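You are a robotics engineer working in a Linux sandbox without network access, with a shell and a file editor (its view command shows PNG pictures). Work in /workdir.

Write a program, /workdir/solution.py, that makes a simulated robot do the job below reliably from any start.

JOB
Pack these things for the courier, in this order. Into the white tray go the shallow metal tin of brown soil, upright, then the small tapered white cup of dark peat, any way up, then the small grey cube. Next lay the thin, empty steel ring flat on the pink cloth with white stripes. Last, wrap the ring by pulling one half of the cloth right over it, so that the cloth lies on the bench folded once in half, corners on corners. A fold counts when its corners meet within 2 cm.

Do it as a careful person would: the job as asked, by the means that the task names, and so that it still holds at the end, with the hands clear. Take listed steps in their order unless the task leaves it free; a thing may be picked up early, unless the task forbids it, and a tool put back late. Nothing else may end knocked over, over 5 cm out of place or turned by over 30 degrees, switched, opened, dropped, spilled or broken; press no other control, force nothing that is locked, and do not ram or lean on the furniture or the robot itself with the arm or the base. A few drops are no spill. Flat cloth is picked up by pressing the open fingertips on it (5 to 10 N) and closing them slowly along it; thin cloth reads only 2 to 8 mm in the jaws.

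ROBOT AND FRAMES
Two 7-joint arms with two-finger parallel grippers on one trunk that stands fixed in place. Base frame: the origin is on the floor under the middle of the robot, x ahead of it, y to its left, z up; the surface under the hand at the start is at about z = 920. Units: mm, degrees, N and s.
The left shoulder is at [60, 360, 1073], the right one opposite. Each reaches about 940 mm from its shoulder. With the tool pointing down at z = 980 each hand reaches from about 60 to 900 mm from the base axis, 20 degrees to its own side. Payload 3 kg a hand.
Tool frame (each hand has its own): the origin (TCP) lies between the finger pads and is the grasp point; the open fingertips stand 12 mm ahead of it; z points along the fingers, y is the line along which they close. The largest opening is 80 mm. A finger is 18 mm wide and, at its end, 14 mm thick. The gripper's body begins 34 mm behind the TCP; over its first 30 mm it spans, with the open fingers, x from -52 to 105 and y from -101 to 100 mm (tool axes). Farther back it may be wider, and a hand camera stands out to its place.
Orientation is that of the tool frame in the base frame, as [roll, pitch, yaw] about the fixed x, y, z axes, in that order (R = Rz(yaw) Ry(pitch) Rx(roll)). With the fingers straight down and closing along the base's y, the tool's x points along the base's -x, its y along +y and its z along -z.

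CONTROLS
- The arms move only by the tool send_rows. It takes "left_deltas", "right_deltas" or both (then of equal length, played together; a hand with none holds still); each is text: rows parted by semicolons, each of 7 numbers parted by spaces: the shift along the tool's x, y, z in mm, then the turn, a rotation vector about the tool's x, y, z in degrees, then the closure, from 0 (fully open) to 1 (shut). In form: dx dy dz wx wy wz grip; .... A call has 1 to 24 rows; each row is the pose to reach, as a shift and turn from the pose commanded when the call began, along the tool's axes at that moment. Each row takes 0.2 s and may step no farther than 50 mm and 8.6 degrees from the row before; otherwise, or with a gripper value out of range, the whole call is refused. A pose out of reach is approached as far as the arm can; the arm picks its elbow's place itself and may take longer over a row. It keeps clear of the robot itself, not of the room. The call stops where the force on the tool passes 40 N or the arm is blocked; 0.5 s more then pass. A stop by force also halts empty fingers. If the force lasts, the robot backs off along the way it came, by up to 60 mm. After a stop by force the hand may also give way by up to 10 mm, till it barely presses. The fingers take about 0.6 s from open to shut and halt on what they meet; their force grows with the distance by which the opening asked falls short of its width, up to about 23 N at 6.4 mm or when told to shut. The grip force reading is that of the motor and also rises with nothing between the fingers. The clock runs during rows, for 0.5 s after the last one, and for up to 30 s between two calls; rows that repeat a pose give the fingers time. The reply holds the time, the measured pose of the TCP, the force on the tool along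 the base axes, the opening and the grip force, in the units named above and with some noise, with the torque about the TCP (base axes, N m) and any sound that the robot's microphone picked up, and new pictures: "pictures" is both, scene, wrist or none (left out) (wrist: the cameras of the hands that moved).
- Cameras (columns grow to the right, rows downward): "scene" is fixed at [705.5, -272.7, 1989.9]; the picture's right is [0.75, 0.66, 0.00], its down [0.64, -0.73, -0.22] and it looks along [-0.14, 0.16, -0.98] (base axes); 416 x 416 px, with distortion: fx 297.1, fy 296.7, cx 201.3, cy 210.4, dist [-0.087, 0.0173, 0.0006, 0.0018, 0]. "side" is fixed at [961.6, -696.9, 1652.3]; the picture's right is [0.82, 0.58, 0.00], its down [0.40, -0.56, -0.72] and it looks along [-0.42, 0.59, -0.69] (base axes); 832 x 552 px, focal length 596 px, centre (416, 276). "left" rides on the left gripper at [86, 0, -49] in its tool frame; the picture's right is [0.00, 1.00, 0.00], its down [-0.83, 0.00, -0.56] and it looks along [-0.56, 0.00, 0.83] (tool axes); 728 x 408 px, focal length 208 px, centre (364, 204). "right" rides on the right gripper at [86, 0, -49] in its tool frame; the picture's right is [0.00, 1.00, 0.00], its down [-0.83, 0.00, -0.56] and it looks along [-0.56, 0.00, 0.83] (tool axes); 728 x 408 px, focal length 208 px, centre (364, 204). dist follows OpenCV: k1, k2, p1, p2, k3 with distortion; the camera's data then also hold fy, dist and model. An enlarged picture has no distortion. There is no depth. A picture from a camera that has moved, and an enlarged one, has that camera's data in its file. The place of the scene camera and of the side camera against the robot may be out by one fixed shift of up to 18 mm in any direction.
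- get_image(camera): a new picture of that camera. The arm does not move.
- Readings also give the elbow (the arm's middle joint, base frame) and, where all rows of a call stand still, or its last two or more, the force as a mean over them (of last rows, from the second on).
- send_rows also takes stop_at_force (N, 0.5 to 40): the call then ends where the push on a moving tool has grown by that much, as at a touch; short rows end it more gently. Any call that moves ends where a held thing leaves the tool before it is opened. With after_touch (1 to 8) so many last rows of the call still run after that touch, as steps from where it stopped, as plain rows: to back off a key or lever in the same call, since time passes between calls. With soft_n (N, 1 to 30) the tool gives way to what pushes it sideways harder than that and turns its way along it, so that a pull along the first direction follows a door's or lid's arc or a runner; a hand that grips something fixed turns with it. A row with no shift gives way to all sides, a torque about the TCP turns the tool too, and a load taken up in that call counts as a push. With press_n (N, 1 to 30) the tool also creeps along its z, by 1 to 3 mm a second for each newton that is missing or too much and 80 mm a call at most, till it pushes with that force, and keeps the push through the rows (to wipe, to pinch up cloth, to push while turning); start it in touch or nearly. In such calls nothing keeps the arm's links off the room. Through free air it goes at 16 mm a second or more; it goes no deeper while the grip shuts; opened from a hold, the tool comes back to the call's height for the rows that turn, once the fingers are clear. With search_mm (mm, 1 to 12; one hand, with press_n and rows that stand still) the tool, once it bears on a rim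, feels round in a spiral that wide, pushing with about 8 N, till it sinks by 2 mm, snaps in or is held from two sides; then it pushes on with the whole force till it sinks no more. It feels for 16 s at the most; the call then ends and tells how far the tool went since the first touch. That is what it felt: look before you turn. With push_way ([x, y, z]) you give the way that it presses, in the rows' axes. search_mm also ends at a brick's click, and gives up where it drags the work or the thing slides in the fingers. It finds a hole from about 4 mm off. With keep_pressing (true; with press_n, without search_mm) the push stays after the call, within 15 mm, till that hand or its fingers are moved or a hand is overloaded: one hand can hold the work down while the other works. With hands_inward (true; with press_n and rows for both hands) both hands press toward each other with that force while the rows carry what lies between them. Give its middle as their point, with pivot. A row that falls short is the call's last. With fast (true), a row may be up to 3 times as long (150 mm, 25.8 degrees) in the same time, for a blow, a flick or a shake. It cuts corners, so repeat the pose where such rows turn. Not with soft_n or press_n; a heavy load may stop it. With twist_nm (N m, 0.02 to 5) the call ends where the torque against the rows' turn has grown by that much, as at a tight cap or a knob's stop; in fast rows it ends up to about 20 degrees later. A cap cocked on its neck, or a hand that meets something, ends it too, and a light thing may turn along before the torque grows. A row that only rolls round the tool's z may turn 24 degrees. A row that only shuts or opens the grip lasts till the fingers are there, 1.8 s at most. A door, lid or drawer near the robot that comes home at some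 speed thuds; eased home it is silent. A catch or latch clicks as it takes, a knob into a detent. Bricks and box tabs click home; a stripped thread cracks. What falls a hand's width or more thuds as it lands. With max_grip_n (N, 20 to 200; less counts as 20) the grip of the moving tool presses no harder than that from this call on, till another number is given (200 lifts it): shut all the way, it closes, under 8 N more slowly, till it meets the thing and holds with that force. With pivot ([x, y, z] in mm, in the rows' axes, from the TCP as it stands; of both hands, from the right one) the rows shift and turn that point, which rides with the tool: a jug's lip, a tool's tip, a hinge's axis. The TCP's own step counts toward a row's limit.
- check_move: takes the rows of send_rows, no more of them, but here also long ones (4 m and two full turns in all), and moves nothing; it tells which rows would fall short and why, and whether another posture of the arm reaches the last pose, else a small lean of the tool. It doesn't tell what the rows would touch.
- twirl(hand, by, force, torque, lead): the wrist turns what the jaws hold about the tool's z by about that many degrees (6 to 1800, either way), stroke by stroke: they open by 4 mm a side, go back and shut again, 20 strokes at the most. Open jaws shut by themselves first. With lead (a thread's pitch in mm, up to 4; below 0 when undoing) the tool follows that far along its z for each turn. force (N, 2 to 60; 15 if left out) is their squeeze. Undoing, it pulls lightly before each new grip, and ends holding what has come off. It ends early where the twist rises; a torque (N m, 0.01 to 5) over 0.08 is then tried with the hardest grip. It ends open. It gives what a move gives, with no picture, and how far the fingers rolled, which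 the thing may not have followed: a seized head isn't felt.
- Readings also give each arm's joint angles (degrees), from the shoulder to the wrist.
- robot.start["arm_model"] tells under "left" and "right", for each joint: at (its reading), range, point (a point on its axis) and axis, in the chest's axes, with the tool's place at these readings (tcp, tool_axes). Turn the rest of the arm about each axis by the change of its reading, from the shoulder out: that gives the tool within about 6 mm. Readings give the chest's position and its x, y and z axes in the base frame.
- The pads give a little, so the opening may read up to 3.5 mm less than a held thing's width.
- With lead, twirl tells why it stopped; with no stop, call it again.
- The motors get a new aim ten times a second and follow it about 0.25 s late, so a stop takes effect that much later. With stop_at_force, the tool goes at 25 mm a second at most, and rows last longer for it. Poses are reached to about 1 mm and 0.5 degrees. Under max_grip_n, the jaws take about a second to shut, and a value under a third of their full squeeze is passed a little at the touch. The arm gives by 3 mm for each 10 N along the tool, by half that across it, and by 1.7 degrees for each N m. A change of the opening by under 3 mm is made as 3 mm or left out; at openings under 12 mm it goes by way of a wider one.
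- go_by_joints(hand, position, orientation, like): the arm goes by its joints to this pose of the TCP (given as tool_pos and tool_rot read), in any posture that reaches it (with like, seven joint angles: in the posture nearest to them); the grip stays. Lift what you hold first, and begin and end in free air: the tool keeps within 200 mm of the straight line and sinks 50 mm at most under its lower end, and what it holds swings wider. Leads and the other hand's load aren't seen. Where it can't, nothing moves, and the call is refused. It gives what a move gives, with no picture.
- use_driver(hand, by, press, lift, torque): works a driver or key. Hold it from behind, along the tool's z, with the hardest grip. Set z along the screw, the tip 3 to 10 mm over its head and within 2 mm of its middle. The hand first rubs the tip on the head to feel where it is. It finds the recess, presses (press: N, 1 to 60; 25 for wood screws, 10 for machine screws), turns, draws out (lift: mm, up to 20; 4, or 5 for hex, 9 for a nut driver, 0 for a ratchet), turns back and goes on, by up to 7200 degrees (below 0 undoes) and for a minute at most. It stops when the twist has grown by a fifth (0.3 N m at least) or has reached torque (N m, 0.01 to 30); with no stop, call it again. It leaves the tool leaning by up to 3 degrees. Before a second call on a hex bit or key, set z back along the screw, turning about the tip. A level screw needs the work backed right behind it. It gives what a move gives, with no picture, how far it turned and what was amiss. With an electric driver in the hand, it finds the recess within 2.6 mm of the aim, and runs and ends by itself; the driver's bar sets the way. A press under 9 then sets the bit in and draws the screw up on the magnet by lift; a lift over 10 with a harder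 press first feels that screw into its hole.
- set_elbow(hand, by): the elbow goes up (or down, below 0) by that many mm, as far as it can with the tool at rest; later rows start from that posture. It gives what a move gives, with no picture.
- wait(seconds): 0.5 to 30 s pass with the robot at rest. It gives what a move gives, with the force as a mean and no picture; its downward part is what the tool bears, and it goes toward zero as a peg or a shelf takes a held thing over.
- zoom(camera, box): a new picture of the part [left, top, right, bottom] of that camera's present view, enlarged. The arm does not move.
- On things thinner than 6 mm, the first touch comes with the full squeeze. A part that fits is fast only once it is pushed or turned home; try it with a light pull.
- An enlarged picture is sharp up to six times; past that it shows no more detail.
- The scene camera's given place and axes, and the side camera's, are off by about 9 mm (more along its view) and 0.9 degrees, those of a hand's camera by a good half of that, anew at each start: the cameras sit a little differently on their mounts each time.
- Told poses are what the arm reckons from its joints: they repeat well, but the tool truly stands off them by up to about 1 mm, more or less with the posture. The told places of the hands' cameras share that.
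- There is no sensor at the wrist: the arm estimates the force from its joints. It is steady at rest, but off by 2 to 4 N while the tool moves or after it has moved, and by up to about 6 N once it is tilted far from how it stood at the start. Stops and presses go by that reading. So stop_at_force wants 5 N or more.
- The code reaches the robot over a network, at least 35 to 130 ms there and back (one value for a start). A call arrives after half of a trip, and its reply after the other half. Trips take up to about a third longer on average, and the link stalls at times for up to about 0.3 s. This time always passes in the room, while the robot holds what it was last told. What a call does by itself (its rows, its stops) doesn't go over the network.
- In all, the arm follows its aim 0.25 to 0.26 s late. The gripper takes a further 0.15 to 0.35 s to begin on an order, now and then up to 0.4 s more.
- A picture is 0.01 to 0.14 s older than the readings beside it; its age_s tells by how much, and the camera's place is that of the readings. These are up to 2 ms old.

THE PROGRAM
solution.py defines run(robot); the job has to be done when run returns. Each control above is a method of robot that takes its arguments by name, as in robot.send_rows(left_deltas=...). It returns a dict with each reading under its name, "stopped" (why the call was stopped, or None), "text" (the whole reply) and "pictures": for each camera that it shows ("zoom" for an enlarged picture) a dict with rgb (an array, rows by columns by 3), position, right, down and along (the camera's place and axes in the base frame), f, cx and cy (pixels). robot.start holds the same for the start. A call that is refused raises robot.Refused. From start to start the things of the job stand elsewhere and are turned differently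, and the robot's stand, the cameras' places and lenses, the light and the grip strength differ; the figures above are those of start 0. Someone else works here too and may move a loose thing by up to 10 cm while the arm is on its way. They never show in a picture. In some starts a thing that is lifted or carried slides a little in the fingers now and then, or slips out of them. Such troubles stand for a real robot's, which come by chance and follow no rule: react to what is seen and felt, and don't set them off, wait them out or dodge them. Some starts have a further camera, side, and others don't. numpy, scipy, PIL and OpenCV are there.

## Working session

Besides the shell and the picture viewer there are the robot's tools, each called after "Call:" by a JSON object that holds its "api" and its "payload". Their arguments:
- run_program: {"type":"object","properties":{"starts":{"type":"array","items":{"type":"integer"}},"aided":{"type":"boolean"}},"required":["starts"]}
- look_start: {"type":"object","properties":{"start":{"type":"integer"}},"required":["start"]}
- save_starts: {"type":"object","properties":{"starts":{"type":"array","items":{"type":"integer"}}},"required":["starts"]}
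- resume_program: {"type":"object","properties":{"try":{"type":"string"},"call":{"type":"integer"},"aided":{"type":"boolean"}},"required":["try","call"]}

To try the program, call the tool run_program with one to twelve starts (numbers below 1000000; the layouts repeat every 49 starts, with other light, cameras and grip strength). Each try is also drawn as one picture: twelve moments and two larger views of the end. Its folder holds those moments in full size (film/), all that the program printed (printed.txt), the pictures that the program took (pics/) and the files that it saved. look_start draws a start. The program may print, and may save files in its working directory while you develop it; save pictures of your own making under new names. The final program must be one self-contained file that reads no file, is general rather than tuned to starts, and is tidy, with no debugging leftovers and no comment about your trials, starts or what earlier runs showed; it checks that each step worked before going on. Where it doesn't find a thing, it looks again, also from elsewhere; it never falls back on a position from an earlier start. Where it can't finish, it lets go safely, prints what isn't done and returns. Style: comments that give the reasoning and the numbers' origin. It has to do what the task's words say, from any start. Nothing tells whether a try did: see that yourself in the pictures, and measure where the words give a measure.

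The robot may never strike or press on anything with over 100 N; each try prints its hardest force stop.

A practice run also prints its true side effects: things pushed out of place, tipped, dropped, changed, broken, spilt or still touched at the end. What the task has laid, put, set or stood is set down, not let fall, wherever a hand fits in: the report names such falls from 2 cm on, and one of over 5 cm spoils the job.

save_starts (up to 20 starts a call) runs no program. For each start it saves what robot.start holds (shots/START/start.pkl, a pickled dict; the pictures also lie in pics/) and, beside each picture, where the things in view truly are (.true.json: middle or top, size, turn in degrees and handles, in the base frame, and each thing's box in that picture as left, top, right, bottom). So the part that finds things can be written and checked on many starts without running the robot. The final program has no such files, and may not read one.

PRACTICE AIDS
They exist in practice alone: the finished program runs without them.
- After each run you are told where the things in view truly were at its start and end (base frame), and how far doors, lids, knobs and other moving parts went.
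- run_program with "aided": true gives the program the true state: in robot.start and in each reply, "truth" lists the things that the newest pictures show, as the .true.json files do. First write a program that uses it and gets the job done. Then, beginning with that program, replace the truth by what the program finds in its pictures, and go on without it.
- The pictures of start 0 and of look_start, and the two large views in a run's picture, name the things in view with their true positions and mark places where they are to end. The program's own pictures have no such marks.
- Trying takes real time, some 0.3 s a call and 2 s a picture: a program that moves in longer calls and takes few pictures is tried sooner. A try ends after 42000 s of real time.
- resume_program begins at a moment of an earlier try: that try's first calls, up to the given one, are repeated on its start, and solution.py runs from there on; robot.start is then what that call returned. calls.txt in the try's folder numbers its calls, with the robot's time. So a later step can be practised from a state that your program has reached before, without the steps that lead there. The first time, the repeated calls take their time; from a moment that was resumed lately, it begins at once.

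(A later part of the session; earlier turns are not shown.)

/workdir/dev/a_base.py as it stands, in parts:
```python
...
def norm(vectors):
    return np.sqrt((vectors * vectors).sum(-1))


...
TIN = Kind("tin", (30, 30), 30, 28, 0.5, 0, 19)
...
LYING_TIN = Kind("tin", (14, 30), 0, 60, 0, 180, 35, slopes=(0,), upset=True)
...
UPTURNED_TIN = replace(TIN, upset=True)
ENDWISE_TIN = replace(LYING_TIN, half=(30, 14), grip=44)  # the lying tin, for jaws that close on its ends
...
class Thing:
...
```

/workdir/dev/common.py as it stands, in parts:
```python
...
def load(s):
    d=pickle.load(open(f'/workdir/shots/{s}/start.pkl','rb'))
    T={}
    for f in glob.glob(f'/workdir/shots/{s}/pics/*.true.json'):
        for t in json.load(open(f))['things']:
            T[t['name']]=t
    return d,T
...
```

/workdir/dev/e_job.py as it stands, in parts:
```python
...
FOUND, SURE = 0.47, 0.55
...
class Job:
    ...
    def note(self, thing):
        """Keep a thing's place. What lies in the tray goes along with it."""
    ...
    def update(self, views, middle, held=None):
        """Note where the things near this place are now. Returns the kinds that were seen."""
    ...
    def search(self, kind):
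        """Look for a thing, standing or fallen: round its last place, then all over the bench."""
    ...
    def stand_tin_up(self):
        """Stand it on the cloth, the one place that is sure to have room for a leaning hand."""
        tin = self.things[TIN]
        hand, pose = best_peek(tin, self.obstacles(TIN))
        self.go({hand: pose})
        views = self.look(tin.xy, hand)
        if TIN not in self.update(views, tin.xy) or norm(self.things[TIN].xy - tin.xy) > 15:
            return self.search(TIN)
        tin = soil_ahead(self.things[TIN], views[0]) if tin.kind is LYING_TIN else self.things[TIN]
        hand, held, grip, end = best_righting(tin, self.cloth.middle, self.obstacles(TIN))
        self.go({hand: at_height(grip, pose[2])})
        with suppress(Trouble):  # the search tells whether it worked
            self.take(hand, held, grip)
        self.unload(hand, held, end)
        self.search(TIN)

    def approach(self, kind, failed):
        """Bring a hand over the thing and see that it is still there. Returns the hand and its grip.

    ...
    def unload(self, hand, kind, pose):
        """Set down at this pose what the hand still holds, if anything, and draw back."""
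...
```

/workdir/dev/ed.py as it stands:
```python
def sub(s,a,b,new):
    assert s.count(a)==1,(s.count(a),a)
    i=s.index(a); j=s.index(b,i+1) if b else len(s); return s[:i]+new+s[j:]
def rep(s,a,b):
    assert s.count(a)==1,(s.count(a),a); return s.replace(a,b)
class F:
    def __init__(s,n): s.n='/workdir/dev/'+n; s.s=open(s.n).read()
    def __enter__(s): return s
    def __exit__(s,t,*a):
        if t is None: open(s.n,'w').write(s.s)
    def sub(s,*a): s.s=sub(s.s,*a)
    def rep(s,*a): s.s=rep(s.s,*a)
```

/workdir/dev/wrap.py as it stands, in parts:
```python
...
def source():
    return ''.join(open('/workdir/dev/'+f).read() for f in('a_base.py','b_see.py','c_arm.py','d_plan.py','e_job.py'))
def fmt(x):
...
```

Call:
{"api": "run_program", "payload": {"starts": [54,55,56,57,59,68,74,66,69,60], "aided": true}}

```text
start 54: the program ran to its end; ended at 216 s after 145 calls; force stops 0; side effects: none; picture: runs/038_start54/film.png
truly, at the start (base frame, mm): wet soil tin middle [435.0, 191.0, 934.0], turned 81.0 degrees; sample tray middle [605.0, 225.0, 935.0], turned -177.0 degrees; peat crucible middle [359.0, 47.0, 940.0], turned 7.0 degrees; test mortar cube middle [424.0, 267.0, 945.0], turned -11.0 degrees; specimen ring middle [767.0, 125.0, 930.0], turned -51.0 degrees; dish cloth middle [561.0, -121.0, 921.0], its own corners [[405.0, 37.0, 921.0], [403.0, -265.0, 921.0], [707.0, -274.0, 921.0], [709.0, 29.0, 921.0]], 100% lying open; island right side top [650.0, -50.0, 920.0], turned -90.0 degrees; rubber bung middle [783.0, 240.0, 934.0], turned -90.0 degrees; rubber stamp middle [980.0, -120.0, 959.0], turned 0.0 degrees
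truly, at the end (base frame, mm): wet soil tin middle [593.0, 189.0, 938.0], turned -152.0 degrees; sample tray middle [605.0, 225.0, 935.0], turned -177.0 degrees; peat crucible middle [359.0, 47.0, 940.0], turned 7.0 degrees; test mortar cube middle [424.0, 267.0, 945.0], turned -11.0 degrees; specimen ring middle [767.0, 125.0, 930.0], turned -51.0 degrees; dish cloth middle [561.0, -121.0, 921.0], its own corners [[405.0, 38.0, 921.0], [403.0, -265.0, 921.0], [706.0, -273.0, 921.0], [709.0, 30.0, 921.0]], 100% lying open; island right side top [650.0, -50.0, 920.0], turned -90.0 degrees; rubber bung middle [783.0, 240.0, 934.0], turned -90.0 degrees; red clay sample bag middle [920.0, 180.0, 929.0]
truly, parts that move: core cabinet left drawer slides from 0 (shut) to 360 (open) mm: 0 at the start, 0 to 0 on the way, 0 at the end
ok Done: finding the things.
 Trying again: a move was cut short (stopped in row 6 (left hand): the held thing left the tool; the commanded pose is now the measured one).
 Trying again: injected drop.
 Trying again: a move was cut short (stopped in row 5 (right hand): the held thing left the tool; the commanded pose is now the measured one).
 Done: the tin into the tray.
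 Done: the cup into the tray.
 Done: the cube into the tray.
 Done: the ring onto the cloth.
 Done: the fold over the ring.
 Done: the last look at the tray.

start 55: the program ran to its end; ended at 106 s after 67 calls; force stops 0; side effects: none; picture: runs/038_start55/film.png
truly, at the start (base frame, mm): wet soil tin middle [341.0, 278.0, 934.0], turned 123.0 degrees; sample tray middle [575.0, 180.0, 935.0], turned -90.0 degrees; peat crucible middle [321.0, 138.0, 940.0], turned 116.0 degrees; test mortar cube middle [431.0, 116.0, 945.0], turned -66.0 degrees; specimen ring middle [814.0, -5.0, 930.0], turned 180.0 degrees; dish cloth middle [511.0, -121.0, 921.0], its own corners [[355.0, 37.0, 921.0], [353.0, -265.0, 921.0], [657.0, -274.0, 921.0], [659.0, 29.0, 921.0]], 100% lying open; island right side top [600.0, -50.0, 920.0], turned -90.0 degrees; rubber bung middle [735.0, 240.0, 934.0], turned -90.0 degrees; rubber stamp middle [930.0, -120.0, 959.0], turned 0.0 degrees
truly, at the end (base frame, mm): wet soil tin middle [540.0, 167.0, 938.0], turned 101.0 degrees; sample tray middle [575.0, 180.0, 935.0], turned -90.0 degrees; peat crucible middle [321.0, 138.0, 940.0], turned 116.0 degrees; test mortar cube middle [431.0, 116.0, 945.0], turned -66.0 degrees; specimen ring middle [814.0, -5.0, 930.0], turned 180.0 degrees; dish cloth middle [511.0, -121.0, 921.0], its own corners [[355.0, 37.0, 921.0], [353.0, -265.0, 921.0], [657.0, -274.0, 921.0], [659.0, 29.0, 921.0]], 100% lying open; island right side top [600.0, -50.0, 920.0], turned -90.0 degrees; rubber bung middle [735.0, 240.0, 934.0], turned -90.0 degrees; red clay sample bag middle [870.0, 180.0, 929.0]
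ok Done: finding the things.
 Trying again: injected drop.
 Done: the tin into the tray.
 Done: the cup into the tray.
 Done: the cube into the tray.
 Done: the ring onto the cloth.
 Done: the fold over the ring.
 Done: the last look at the tray.

start 56: the program ran to its end; ended at 109 s after 70 calls; force stops 0; side effects: none; picture: runs/038_start56/film.png
truly, at the start (base frame, mm): wet soil tin middle [370.0, 146.0, 934.0], turned 5.0 degrees; sample tray middle [565.0, 207.0, 935.0], turned -84.0 degrees; peat crucible middle [322.0, 54.0, 940.0], turned 109.0 degrees; test mortar cube middle [415.0, 290.0, 945.0], turned -90.0 degrees; specimen ring middle [821.0, -251.0, 930.0], turned -172.0 degrees; dish cloth middle [511.0, -121.0, 921.0], its own corners [[355.0, 37.0, 921.0], [353.0, -265.0, 921.0], [657.0, -274.0, 921.0], [659.0, 29.0, 921.0]], 100% lying open; island right side top [600.0, -50.0, 920.0], turned -90.0 degrees; rubber bung middle [718.0, 240.0, 934.0], turned -90.0 degrees; red clay sample bag middle [870.0, 180.0, 929.0]
truly, at the end (base frame, mm): wet soil tin middle [529.0, 199.0, 938.0], turned -7.0 degrees; sample tray middle [565.0, 207.0, 935.0], turned -84.0 degrees; peat crucible middle [322.0, 54.0, 940.0], turned 109.0 degrees; test mortar cube middle [415.0, 290.0, 945.0], turned -90.0 degrees; specimen ring middle [821.0, -251.0, 930.0], turned -172.0 degrees; dish cloth middle [511.0, -121.0, 921.0], its own corners [[355.0, 37.0, 921.0], [353.0, -265.0, 921.0], [657.0, -274.0, 921.0], [659.0, 29.0, 921.0]], 100% lying open; island right side top [600.0, -50.0, 920.0], turned -90.0 degrees; rubber bung middle [718.0, 240.0, 934.0], turned -90.0 degrees; red clay sample bag middle [870.0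, 180.0, 929.0]
ok Done: finding the things.
 Trying again: injected drop.
 Done: the tin into the tray.
 Done: the cup into the tray.
 Done: the cube into the tray.
 Done: the ring onto the cloth.
 Done: the fold over the ring.
 Done: the last look at the tray.

start 57: the program ran to its end; ended at 101 s after 66 calls; force stops 0; side effects: none; picture: runs/038_start57/film.png
truly, at the start (base frame, mm): wet soil tin middle [427.0, 231.0, 934.0], turned 33.0 degrees; sample tray middle [604.0, 269.0, 935.0], turned 176.0 degrees; peat crucible middle [442.0, 126.0, 940.0], turned -147.0 degrees; test mortar cube middle [399.0, 320.0, 945.0], turned -71.0 degrees; specimen ring middle [762.0, 41.0, 930.0], turned -120.0 degrees; dish cloth middle [561.0, -71.0, 921.0], its own corners [[405.0, 88.0, 921.0], [403.0, -215.0, 921.0], [707.0, -223.0, 921.0], [709.0, 79.0, 921.0]], 100% lying open; island right side top [650.0, 0.0, 920.0], turned -90.0 degrees; rubber bung middle [740.0, 264.0, 934.0], turned -90.0 degrees
truly, at the end (base frame, mm): wet soil tin middle [588.0, 236.0, 938.0], turned -18.0 degrees; sample tray middle [604.0, 269.0, 935.0], turned 176.0 degrees; peat crucible middle [442.0, 126.0, 940.0], turned -147.0 degrees; test mortar cube middle [399.0, 320.0, 945.0], turned -71.0 degrees; specimen ring middle [762.0, 41.0, 930.0], turned -120.0 degrees; dish cloth middle [561.0, -71.0, 921.0], its own corners [[405.0, 88.0, 921.0], [403.0, -215.0, 921.0], [707.0, -223.0, 921.0], [709.0, 79.0, 921.0]], 100% lying open; island right side top [650.0, 0.0, 920.0], turned -90.0 degrees; rubber bung middle [740.0, 264.0, 934.0], turned -90.0 degrees; red clay sample bag middle [920.0, 230.0, 929.0]
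truly, parts that move: core cabinet left drawer slides from 0 (shut) to 360 (open) mm: 0 at the start, 0 to 0 on the way, 0 at the end; core cabinet right drawer slides from 0 (shut) to 360 (open) mm: 0 at the start, 0 to 0 on the way, 0 at the end
ok Done: finding the things.
 Trying again: injected drop.
 Done: the tin into the tray.
 Done: the cup into the tray.
 Done: the cube into the tray.
 Done: the ring onto the cloth.
 Done: the fold over the ring.
 Done: the last look at the tray.

start 59: the program ran to its end; ended at 106 s after 66 calls; force stops 0; side effects: none; picture: runs/038_start59/film.png
truly, at the start (base frame, mm): wet soil tin middle [507.0, 245.0, 934.0], turned 175.0 degrees; sample tray middle [666.0, 157.0, 935.0], turned 108.0 degrees; peat crucible middle [431.0, 244.0, 940.0], turned -74.0 degrees; test mortar cube middle [434.0, 129.0, 945.0], turned -14.0 degrees; specimen ring middle [849.0, -229.0, 930.0], turned 162.0 degrees; dish cloth middle [611.0, -121.0, 921.0], its own corners [[455.0, 37.0, 921.0], [453.0, -265.0, 921.0], [757.0, -274.0, 921.0], [759.0, 29.0, 921.0]], 100% lying open; island right side top [700.0, -50.0, 920.0], turned -90.0 degrees; rubber bung middle [841.0, 240.0, 934.0], turned -90.0 degrees
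truly, at the end (base frame, mm): wet soil tin middle [637.0, 135.0, 938.0], turned 155.0 degrees; sample tray middle [666.0, 157.0, 935.0], turned 108.0 degrees; peat crucible middle [431.0, 244.0, 940.0], turned -74.0 degrees; test mortar cube middle [434.0, 129.0, 945.0], turned -14.0 degrees; specimen ring middle [849.0, -229.0, 930.0], turned 162.0 degrees; dish cloth middle [611.0, -121.0, 921.0], its own corners [[455.0, 37.0, 921.0], [453.0, -265.0, 921.0], [757.0, -274.0, 921.0], [759.0, 29.0, 921.0]], 100% lying open; island right side top [700.0, -50.0, 920.0], turned -90.0 degrees; rubber bung middle [841.0, 240.0, 934.0], turned -90.0 degrees; red clay sample bag middle [970.0, 180.0, 929.0]
truly, parts that move: core cabinet left drawer slides from 0 (shut) to 360 (open) mm: 0 at the start, 0 to 0 on the way, 0 at the end
ok Done: finding the things.
 Trying again: injected drop.
 Done: the tin into the tray.
 Done: the cup into the tray.
 Done: the cube into the tray.
 Done: the ring onto the cloth.
 Done: the fold over the ring.
 Done: the last look at the tray.

start 68: the program ran to its end; ended at 152 s after 94 calls; force stops 0; side effects: none; picture: runs/038_start68/film.png
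truly, at the start (base frame, mm): wet soil tin middle [387.0, 118.0, 934.0], turned 15.0 degrees; sample tray middle [636.0, 105.0, 935.0], turned -168.0 degrees; peat crucible middle [471.0, 96.0, 940.0], turned 59.0 degrees; test mortar cube middle [488.0, 240.0, 945.0], turned -90.0 degrees; specimen ring middle [850.0, -138.0, 930.0], turned 71.0 degrees; dish cloth middle [561.0, -171.0, 921.0], its own corners [[405.0, -13.0, 921.0], [403.0, -315.0, 921.0], [707.0, -324.0, 921.0], [709.0, -21.0, 921.0]], 100% lying open; island right side top [650.0, -100.0, 920.0], turned -90.0 degrees; rubber bung middle [790.0, 190.0, 934.0], turned -90.0 degrees; red clay sample bag middle [920.0, 130.0, 929.0]
truly, at the end (base frame, mm): wet soil tin middle [634.0, 66.0, 938.0], turned 77.0 degrees; sample tray middle [636.0, 105.0, 935.0], turned -168.0 degrees; peat crucible middle [471.0, 96.0, 940.0], turned 59.0 degrees; test mortar cube middle [488.0, 240.0, 945.0], turned -90.0 degrees; specimen ring middle [850.0, -138.0, 930.0], turned 71.0 degrees; dish cloth middle [561.0, -171.0, 921.0], its own corners [[405.0, -13.0, 921.0], [403.0, -315.0, 921.0], [707.0, -324.0, 921.0], [709.0, -21.0, 921.0]], 100% lying open; island right side top [650.0, -100.0, 920.0], turned -90.0 degrees; rubber bung middle [790.0, 190.0, 934.0], turned -90.0 degrees; red clay sample bag middle [920.0, 130.0, 929.0]; rubber stamp middle [980.0, -170.0, 959.0], turned 0.0 degrees
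ok Done: finding the things.
 Trying again: injected drop.
 Done: the tin into the tray.
 Done: the cup into the tray.
 Done: the cube into the tray.
 Done: the ring onto the cloth.
 Done: the fold over the ring.
 Done: the last look at the tray.

start 74: the program ran to its end; ended at 135 s after 89 calls; force stops 0; side effects: none; picture: runs/038_start74/film.png
truly, at the start (base frame, mm): wet soil tin middle [340.0, 225.0, 934.0], turned 126.0 degrees; sample tray middle [564.0, 196.0, 935.0], turned 3.0 degrees; peat crucible middle [316.0, -4.0, 940.0], turned 4.0 degrees; test mortar cube middle [426.0, 290.0, 945.0], turned -90.0 degrees; specimen ring middle [719.0, -196.0, 930.0], turned -134.0 degrees; dish cloth middle [511.0, -121.0, 921.0], its own corners [[355.0, 37.0, 921.0], [353.0, -265.0, 921.0], [657.0, -274.0, 921.0], [659.0, 29.0, 921.0]], 100% lying open; island right side top [600.0, -50.0, 920.0], turned -90.0 degrees; rubber bung middle [729.0, 240.0, 934.0], turned -90.0 degrees; rubber stamp middle [930.0, -120.0, 959.0], turned 0.0 degrees; red clay sample bag middle [870.0, 180.0, 929.0]
truly, at the end (base frame, mm): wet soil tin middle [553.0, 159.0, 938.0], turned 6.0 degrees; sample tray middle [564.0, 196.0, 935.0], turned 3.0 degrees; peat crucible middle [316.0, -4.0, 940.0], turned 4.0 degrees; test mortar cube middle [427.0, 290.0, 945.0], turned -89.0 degrees; specimen ring middle [719.0, -196.0, 930.0], turned -134.0 degrees; dish cloth middle [511.0, -121.0, 921.0], its own corners [[355.0, 37.0, 921.0], [353.0, -265.0, 921.0], [656.0, -274.0, 921.0], [659.0, 29.0, 921.0]], 100% lying open; island right side top [600.0, -50.0, 920.0], turned -90.0 degrees; rubber bung middle [729.0, 240.0, 934.0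], turned -90.0 degrees; red clay sample bag middle [870.0, 180.0, 929.0]
ok Done: finding the things.
 Trying again: injected drop.
 Done: the tin into the tray.
 Done: the cup into the tray.
 Done: the cube into the tray.
 Done: the ring onto the cloth.
 Done: the fold over the ring.
 Done: the last look at the tray.

start 66: the program ran to its end; ended at 132 s after 89 calls; force stops 0; side effects: none; picture: runs/038_start66/film.png
truly, at the start (base frame, mm): wet soil tin middle [333.0, 207.0, 934.0], turned 46.0 degrees; sample tray middle [570.0, 180.0, 935.0], turned -90.0 degrees; peat crucible middle [420.0, 98.0, 940.0], turned -136.0 degrees; test mortar cube middle [320.0, 101.0, 945.0], turned -54.0 degrees; specimen ring middle [816.0, -229.0, 930.0], turned 143.0 degrees; dish cloth middle [511.0, -121.0, 921.0], its own corners [[355.0, 37.0, 921.0], [353.0, -265.0, 921.0], [657.0, -274.0, 921.0], [659.0, 29.0, 921.0]], 100% lying open; island right side top [600.0, -50.0, 920.0], turned -90.0 degrees; rubber bung middle [730.0, 240.0, 934.0], turned -90.0 degrees; rubber stamp middle [930.0, -120.0, 959.0], turned 0.0 degrees; red clay sample bag middle [870.0, 180.0, 929.0]
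truly, at the end (base frame, mm): wet soil tin middle [536.0, 166.0, 938.0], turned 87.0 degrees; sample tray middle [570.0, 180.0, 935.0], turned -90.0 degrees; peat crucible middle [420.0, 98.0, 940.0], turned -136.0 degrees; test mortar cube middle [320.0, 101.0, 945.0], turned -54.0 degrees; specimen ring middle [816.0, -229.0, 930.0], turned 143.0 degrees; dish cloth middle [511.0, -121.0, 921.0], its own corners [[355.0, 37.0, 921.0], [353.0, -265.0, 921.0], [657.0, -274.0, 921.0], [659.0, 29.0, 921.0]], 100% lying open; island right side top [600.0, -50.0, 920.0], turned -90.0 degrees; rubber bung middle [730.0, 240.0, 934.0], turned -90.0 degrees; red clay sample bag middle [870.0, 180.0, 929.0]
ok Done: finding the things.
 Trying again: injected drop.
 Done: the tin into the tray.
 Done: the cup into the tray.
 Done: the cube into the tray.
 Done: the ring onto the cloth.
 Done: the fold over the ring.
 Done: the last look at the tray.

start 69: the program ran to its end; ended at 174 s after 106 calls; force stops 0; side effects: none; picture: runs/038_start69/film.png
truly, at the start (base frame, mm): wet soil tin middle [488.0, 199.0, 934.0], turned -92.0 degrees; sample tray middle [631.0, 180.0, 935.0], turned -90.0 degrees; peat crucible middle [399.0, 93.0, 940.0], turned 32.0 degrees; test mortar cube middle [390.0, 209.0, 945.0], turned -73.0 degrees; specimen ring middle [872.0, -90.0, 930.0], turned -153.0 degrees; dish cloth middle [561.0, -121.0, 921.0], its own corners [[405.0, 37.0, 921.0], [403.0, -265.0, 921.0], [707.0, -274.0, 921.0], [709.0, 29.0, 921.0]], 100% lying open; island right side top [650.0, -50.0, 920.0], turned -90.0 degrees
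truly, at the end (base frame, mm): wet soil tin middle [598.0, 168.0, 938.0], turned -121.0 degrees; sample tray middle [631.0, 180.0, 935.0], turned -90.0 degrees; peat crucible middle [399.0, 93.0, 940.0], turned 32.0 degrees; test mortar cube middle [390.0, 209.0, 945.0], turned -73.0 degrees; specimen ring middle [872.0, -90.0, 930.0], turned -153.0 degrees; dish cloth middle [560.0, -121.0, 921.0], its own corners [[405.0, 37.0, 921.0], [403.0, -265.0, 921.0], [706.0, -274.0, 921.0], [709.0, 29.0, 921.0]], 100% lying open; island right side top [650.0, -50.0, 920.0], turned -90.0 degrees; rubber bung middle [791.0, 240.0, 934.0], turned -90.0 degrees; red clay sample bag middle [920.0, 180.0, 929.0]
truly, parts that move: core cabinet left drawer slides from 0 (shut) to 360 (open) mm: 0 at the start, 0 to 0 on the way, 0 at the end
ok Done: finding the things.
 Trying again: injected drop.
 Done: the tin into the tray.
 Done: the cup into the tray.
 Done: the cube into the tray.
 Done: the ring onto the cloth.
 Done: the fold over the ring.
 Done: the last look at the tray.

start 60: the program ran to its end; ended at 144 s after 90 calls; force stops 0; side effects: none; picture: runs/038_start60/film.png
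truly, at the start (base frame, mm): wet soil tin middle [756.0, 366.0, 934.0], turned 118.0 degrees; sample tray middle [817.0, 63.0, 935.0], turned 135.0 degrees; peat crucible middle [583.0, 92.0, 940.0], turned -159.0 degrees; test mortar cube middle [713.0, 268.0, 945.0], turned 0.0 degrees; specimen ring middle [836.0, -189.0, 930.0], turned -169.0 degrees; dish cloth middle [523.0, -129.0, 921.0], its own corners [[525.0, 94.0, 921.0], [310.0, -119.0, 921.0], [519.0, -339.0, 921.0], [734.0, -127.0, 921.0]], 100% lying open; island right side top [636.0, -141.0, 920.0], turned -135.0 degrees
truly, at the end (base frame, mm): wet soil tin middle [786.0, 47.0, 938.0], turned -12.0 degrees; sample tray middle [817.0, 63.0, 935.0], turned 135.0 degrees; peat crucible middle [583.0, 92.0, 940.0], turned -159.0 degrees; test mortar cube middle [713.0, 268.0, 945.0], turned 0.0 degrees; specimen ring middle [836.0, -189.0, 930.0], turned -169.0 degrees; dish cloth middle [523.0, -129.0, 921.0], its own corners [[525.0, 94.0, 921.0], [310.0, -119.0, 921.0], [519.0, -339.0, 921.0], [734.0, -127.0, 921.0]], 100% lying open; island right side top [636.0, -141.0, 920.0], turned -135.0 degrees; rubber bung middle [938.0, -33.0, 934.0], turned -135.0 degrees; red clay sample bag middle [990.0, -170.0, 929.0]
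ok Done: finding the things.
 Trying again: injected drop.
 Done: the tin into the tray.
 Done: the cup into the tray.
 Done: the cube into the tray.
 Done: the ring onto the cloth.
 Done: the fold over the ring.
 Done: the last look at the tray.
```

```bash
cd /workdir; for s in 54 55 56 57 59 69 66; do echo == $s; grep -v '^    #' runs/038_start$s/log.txt | cut -c1-170 | sed -n '/injected/,$p' | grep -e '^righting' -e 'search' -e face -e faint -e Trying -e 'TRUTH wet' | awk '/TRUTH/{last=$0;next}{if(last)print last; last=""; print}END{print last}' | sed 's/array//g' | head -20; done
```

```text
== 54
Trying again: injected drop.
  search tin False 0.50 [431.1 171.2] 0.00 0.77
righting -9.04 ['right'] [(30, 30)] [([431.4, 172.3, 939. , 100. , -25. ,  74. ]), ([ 556.3, -118.8,  947. ,  105. ,   50. ,   80. ])]
      TRUTH wet soil tin [ 561. -111.  950.] yaw -164.0 tilt 90
  search tin True 0 [ 558.3 -112.7] 105.00 0.37
  search tin True 0 [ 558.3 -112.7] 105.00 0.42
  search tin True 0 [534. 165.] 6.00 0.33
  search tin True 0 [ 559. -113.] 105.00 0.36
  search tin True 0 [ 559. -113.] 105.00 0.44
  search tin True 0 [844. 208.] 0.00 0.43
  search tin True 0 [ 560. -114.] 105.00 0.43
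  search tin True 0 [ 559. -113.] 105.00 0.44
The tin shows only faintly.
    face 46.83 32.12 26.86 0.10
righting -11.41 ['right'] [(14, 30)] [([ 559., -115.,  955.,  105.,  -15.,   74.]), ([ 556.3, -118.8,  947. ,  105. ,   50. ,   80. ])]
      TRUTH wet soil tin [ 559. -123.  935.] yaw 148.0 tilt 0
  search tin False 0.50 [ 558.2 -123.9] 0.00 0.69
Trying again: a move was cut short (stopped in row 5 (right hand): the held thing left the tool; the commanded pose is now the measured one).
  search tin False 0.50 [ 560.5 -123.8] 0.00 0.67
      TRUTH wet soil tin [593. 189. 939.] yaw -152.0 tilt 0
== 55
Trying again: injected drop.
  search tin True 0 [448.6 222.5] 0.00 0.60
    face 57.78 59.95 60.10 -0.03
righting -8.64 ['right'] [(14, 30)] [([448.6, 223.5, 955. ,   0. , -15. ,  74. ]), ([ 506.5, -119.2,  947. ,    0. ,   50. ,   80. ])]
      TRUTH wet soil tin [ 504. -120.  935.] yaw 116.0 tilt 0
  search tin False 0.50 [ 503.4 -121.2] 0.00 0.68
      TRUTH wet soil tin [540. 167. 939.] yaw 101.0 tilt 0
== 56
Trying again: injected drop.
  search tin True 0 [510.2 169.6] 3.00 0.48
  search tin True 0 [510.2 169.6] 3.00 0.48
righting 3.42 ['left'] [(14, 30)] [([508.1, 168.7, 959. ,  12. ,  40. ,  74. ]), ([ 506.5, -118.5,  947. ,   15. ,  -25. ,   80. ])]
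      TRUTH wet soil tin [ 522. -113.  935.] yaw 8.0 tilt 0
  search tin False 0.50 [ 521.9 -113.5] 0.00 0.72
      TRUTH wet soil tin [529. 199. 938.] yaw -7.0 tilt 0
== 57
Trying again: injected drop.
      TRUTH wet soil tin [533. 229. 951.] yaw 46.0 tilt 33
  search tin True 0 [530.9 228.4] 354.00 0.58
righting 17.63 ['right'] [(14, 30)] [([531.8, 228.4, 969. , 177. ,   0. ,  74. ]), ([556.6, -68. , 957. , 180. ,  50. ,  80. ])]
      TRUTH wet soil tin [572. -70. 935.] yaw 43.0 tilt 0
  search tin False 0.50 [571.6 -69.8] 0.00 0.68
      TRUTH wet soil tin [588. 236. 938.] yaw -18.0 tilt 0
== 59
Trying again: injected drop.
  search tin True 0 [611.1 208.6] 291.00 0.65
righting 18.60 ['right'] [(14, 30)] [([611. , 208.7, 969. , 111. , -15. ,  74. ]), ([ 606.9, -118.1,  957. ,  105. ,   50. ,   80. ])]
      TRUTH wet soil tin [ 609. -137.  935.] yaw 155.0 tilt 0
  search tin False 0.50 [ 608.8 -136.7] 0.00 0.69
      TRUTH wet soil tin [637. 135. 938.] yaw 155.0 tilt 0
== 69
Trying again: injected drop.
  search tin False 0.50 [646.8 195.2] 0.00 0.50
  search tin False 0.50 [644.3 195.8] 0.00 0.55
righting -9.57 ['left'] [(30, 30)] [([ 646. ,  195.6,  943. , -200. ,  -25. ,   74. ]), ([ 556.9, -118.3,  947. , -180. ,   50. ,   80. ])]
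      TRUTH wet soil tin [ 551. -121.  950.] yaw -89.0 tilt 90
  search tin True 0 [ 552.6 -122.3] 0.00 0.34
  search tin True 0 [ 551.6 -122.3] 0.00 0.32
  search tin True 0 [322. 243.] 93.00 0.33
  search tin True 0 [ 550. -123.] 0.00 0.42
  search tin True 0 [ 552. -126.] 3.00 0.54
    face 121.22 91.32 101.80 -0.08
righting -12.82 ['right'] [(14, 30)] [([ 552., -126.,  955.,    3.,   40.,   74.]), ([ 556.9, -118.3,  947. ,    0. ,  -25. ,   80. ])]
      TRUTH wet soil tin [ 563. -117.  935.] yaw -107.0 tilt 0
  search tin False 0.50 [ 562.8 -117.1] 0.00 0.67
      TRUTH wet soil tin [598. 168. 938.] yaw -121.0 tilt 0
== 66
Trying again: injected drop.
  search tin True 0 [453.1 209.6] 69.00 0.58
    face 27.65 20.09 14.89 0.16
righting 11.18 ['right'] [(30, 14)] [([451.1, 208.6, 964. , -18. ,  20. ,  42. ]), ([ 506.2, -117.9,  966. ,  -15. ,   20. ,   80. ])]
      TRUTH wet soil tin [ 508. -118.  951.] yaw 164.0 tilt 90
  search tin True 0 [ 509.5 -117.6] 75.00 0.43
  search tin True 0 [ 508.5 -117.6] 75.00 0.50
    face 49.43 34.14 28.62 0.10
righting -12.84 ['left'] [(14, 30)] [([ 508.5, -117.6,  955. , -105. ,   40. ,   74. ]), ([ 506.2, -117.9,  947. , -105. ,  -25. ,   80. ])]
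      TRUTH wet soil tin [ 502. -122.  935.] yaw 102.0 tilt 0
  search tin False 0.50 [ 501.1 -121. ] 0.00 0.67
      TRUTH wet soil tin [535. 167. 939.] yaw 87.0 tilt 0
```

```bash
cd /workdir/dev; cat > /tmp/e2.py <<'E'
from ed import F
with F('e_job.py') as f:
    f.rep('''        if TIN not in self.update(views, tin.xy) or norm(self.things[TIN].xy - tin.xy) > 15:
            return self.search(TIN)
''','''        seen = self.update(views, tin.xy)
        if TIN not in seen or self.things[TIN].score < FOUND or norm(self.things[TIN].xy - tin.xy) > 25:
            return self.search(TIN)
''')
    f.rep('''        with suppress(Trouble):  # the search tells whether it worked
''','''        with suppress(Trouble):  # the next look tells whether it worked
''')
    f.rep('''        self.unload(hand, held, end)
        self.search(TIN)
''','''        self.unload(hand, held, end)
        if held is ENDWISE_TIN or held is UPTURNED_TIN:  # it should lie on its side now, and is best seen from near by
            return self.note(Thing(LYING_TIN, end[:2], end[3] + 90 * (held is ENDWISE_TIN)))
        self.search(TIN)
''')
E
PYTHONPATH=. python /tmp/e2.py; python wrap.py; python - <<'E'
import json
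f=json.load(open('faults.json'))
print([ (k,v) for k,v in f.items()])
for L in (16,21,27,28,29,34): print(L,[49*k+L for k in (14,15)])
E
cat ../data/wrapper_solution.py; cp ../data/wrapper_solution.py ../solution.py
```

```text
frozen
[('57', ['drop', 'tin', -10]), ('59', ['drop', 'tin', -5]), ('63', ['drop', 'tin', 5]), ('66', ['drop', 'tin', 9]), ('67', ['drop', 'tin', 14]), ('69', ['drop', 'tin', -15]), ('74', ['drop', 'tin', 19]), ('78', ['drop', 'tin', 1]), ('2', ['drop', 'cup', 12]), ('5', ['drop', 'cup', 8]), ('80', ['drop', 'cup', -6]), ('82', ['drop', 'cup', 4]), ('54', ['drop', 'tin', 3]), ('55', ['drop', 'tin', 7]), ('56', ['drop', 'tin', -3]), ('60', ['drop', 'tin', 12]), ('68', ['drop', 'tin', 17]), ('71', ['drop', 'tin', -8])]
16 [702, 751]
21 [707, 756]
27 [713, 762]
28 [714, 763]
29 [715, 764]
34 [720, 769]
import sys; sys.path.insert(0,'/workdir/dev'); import wrap
def run(robot): wrap.go(robot)
```

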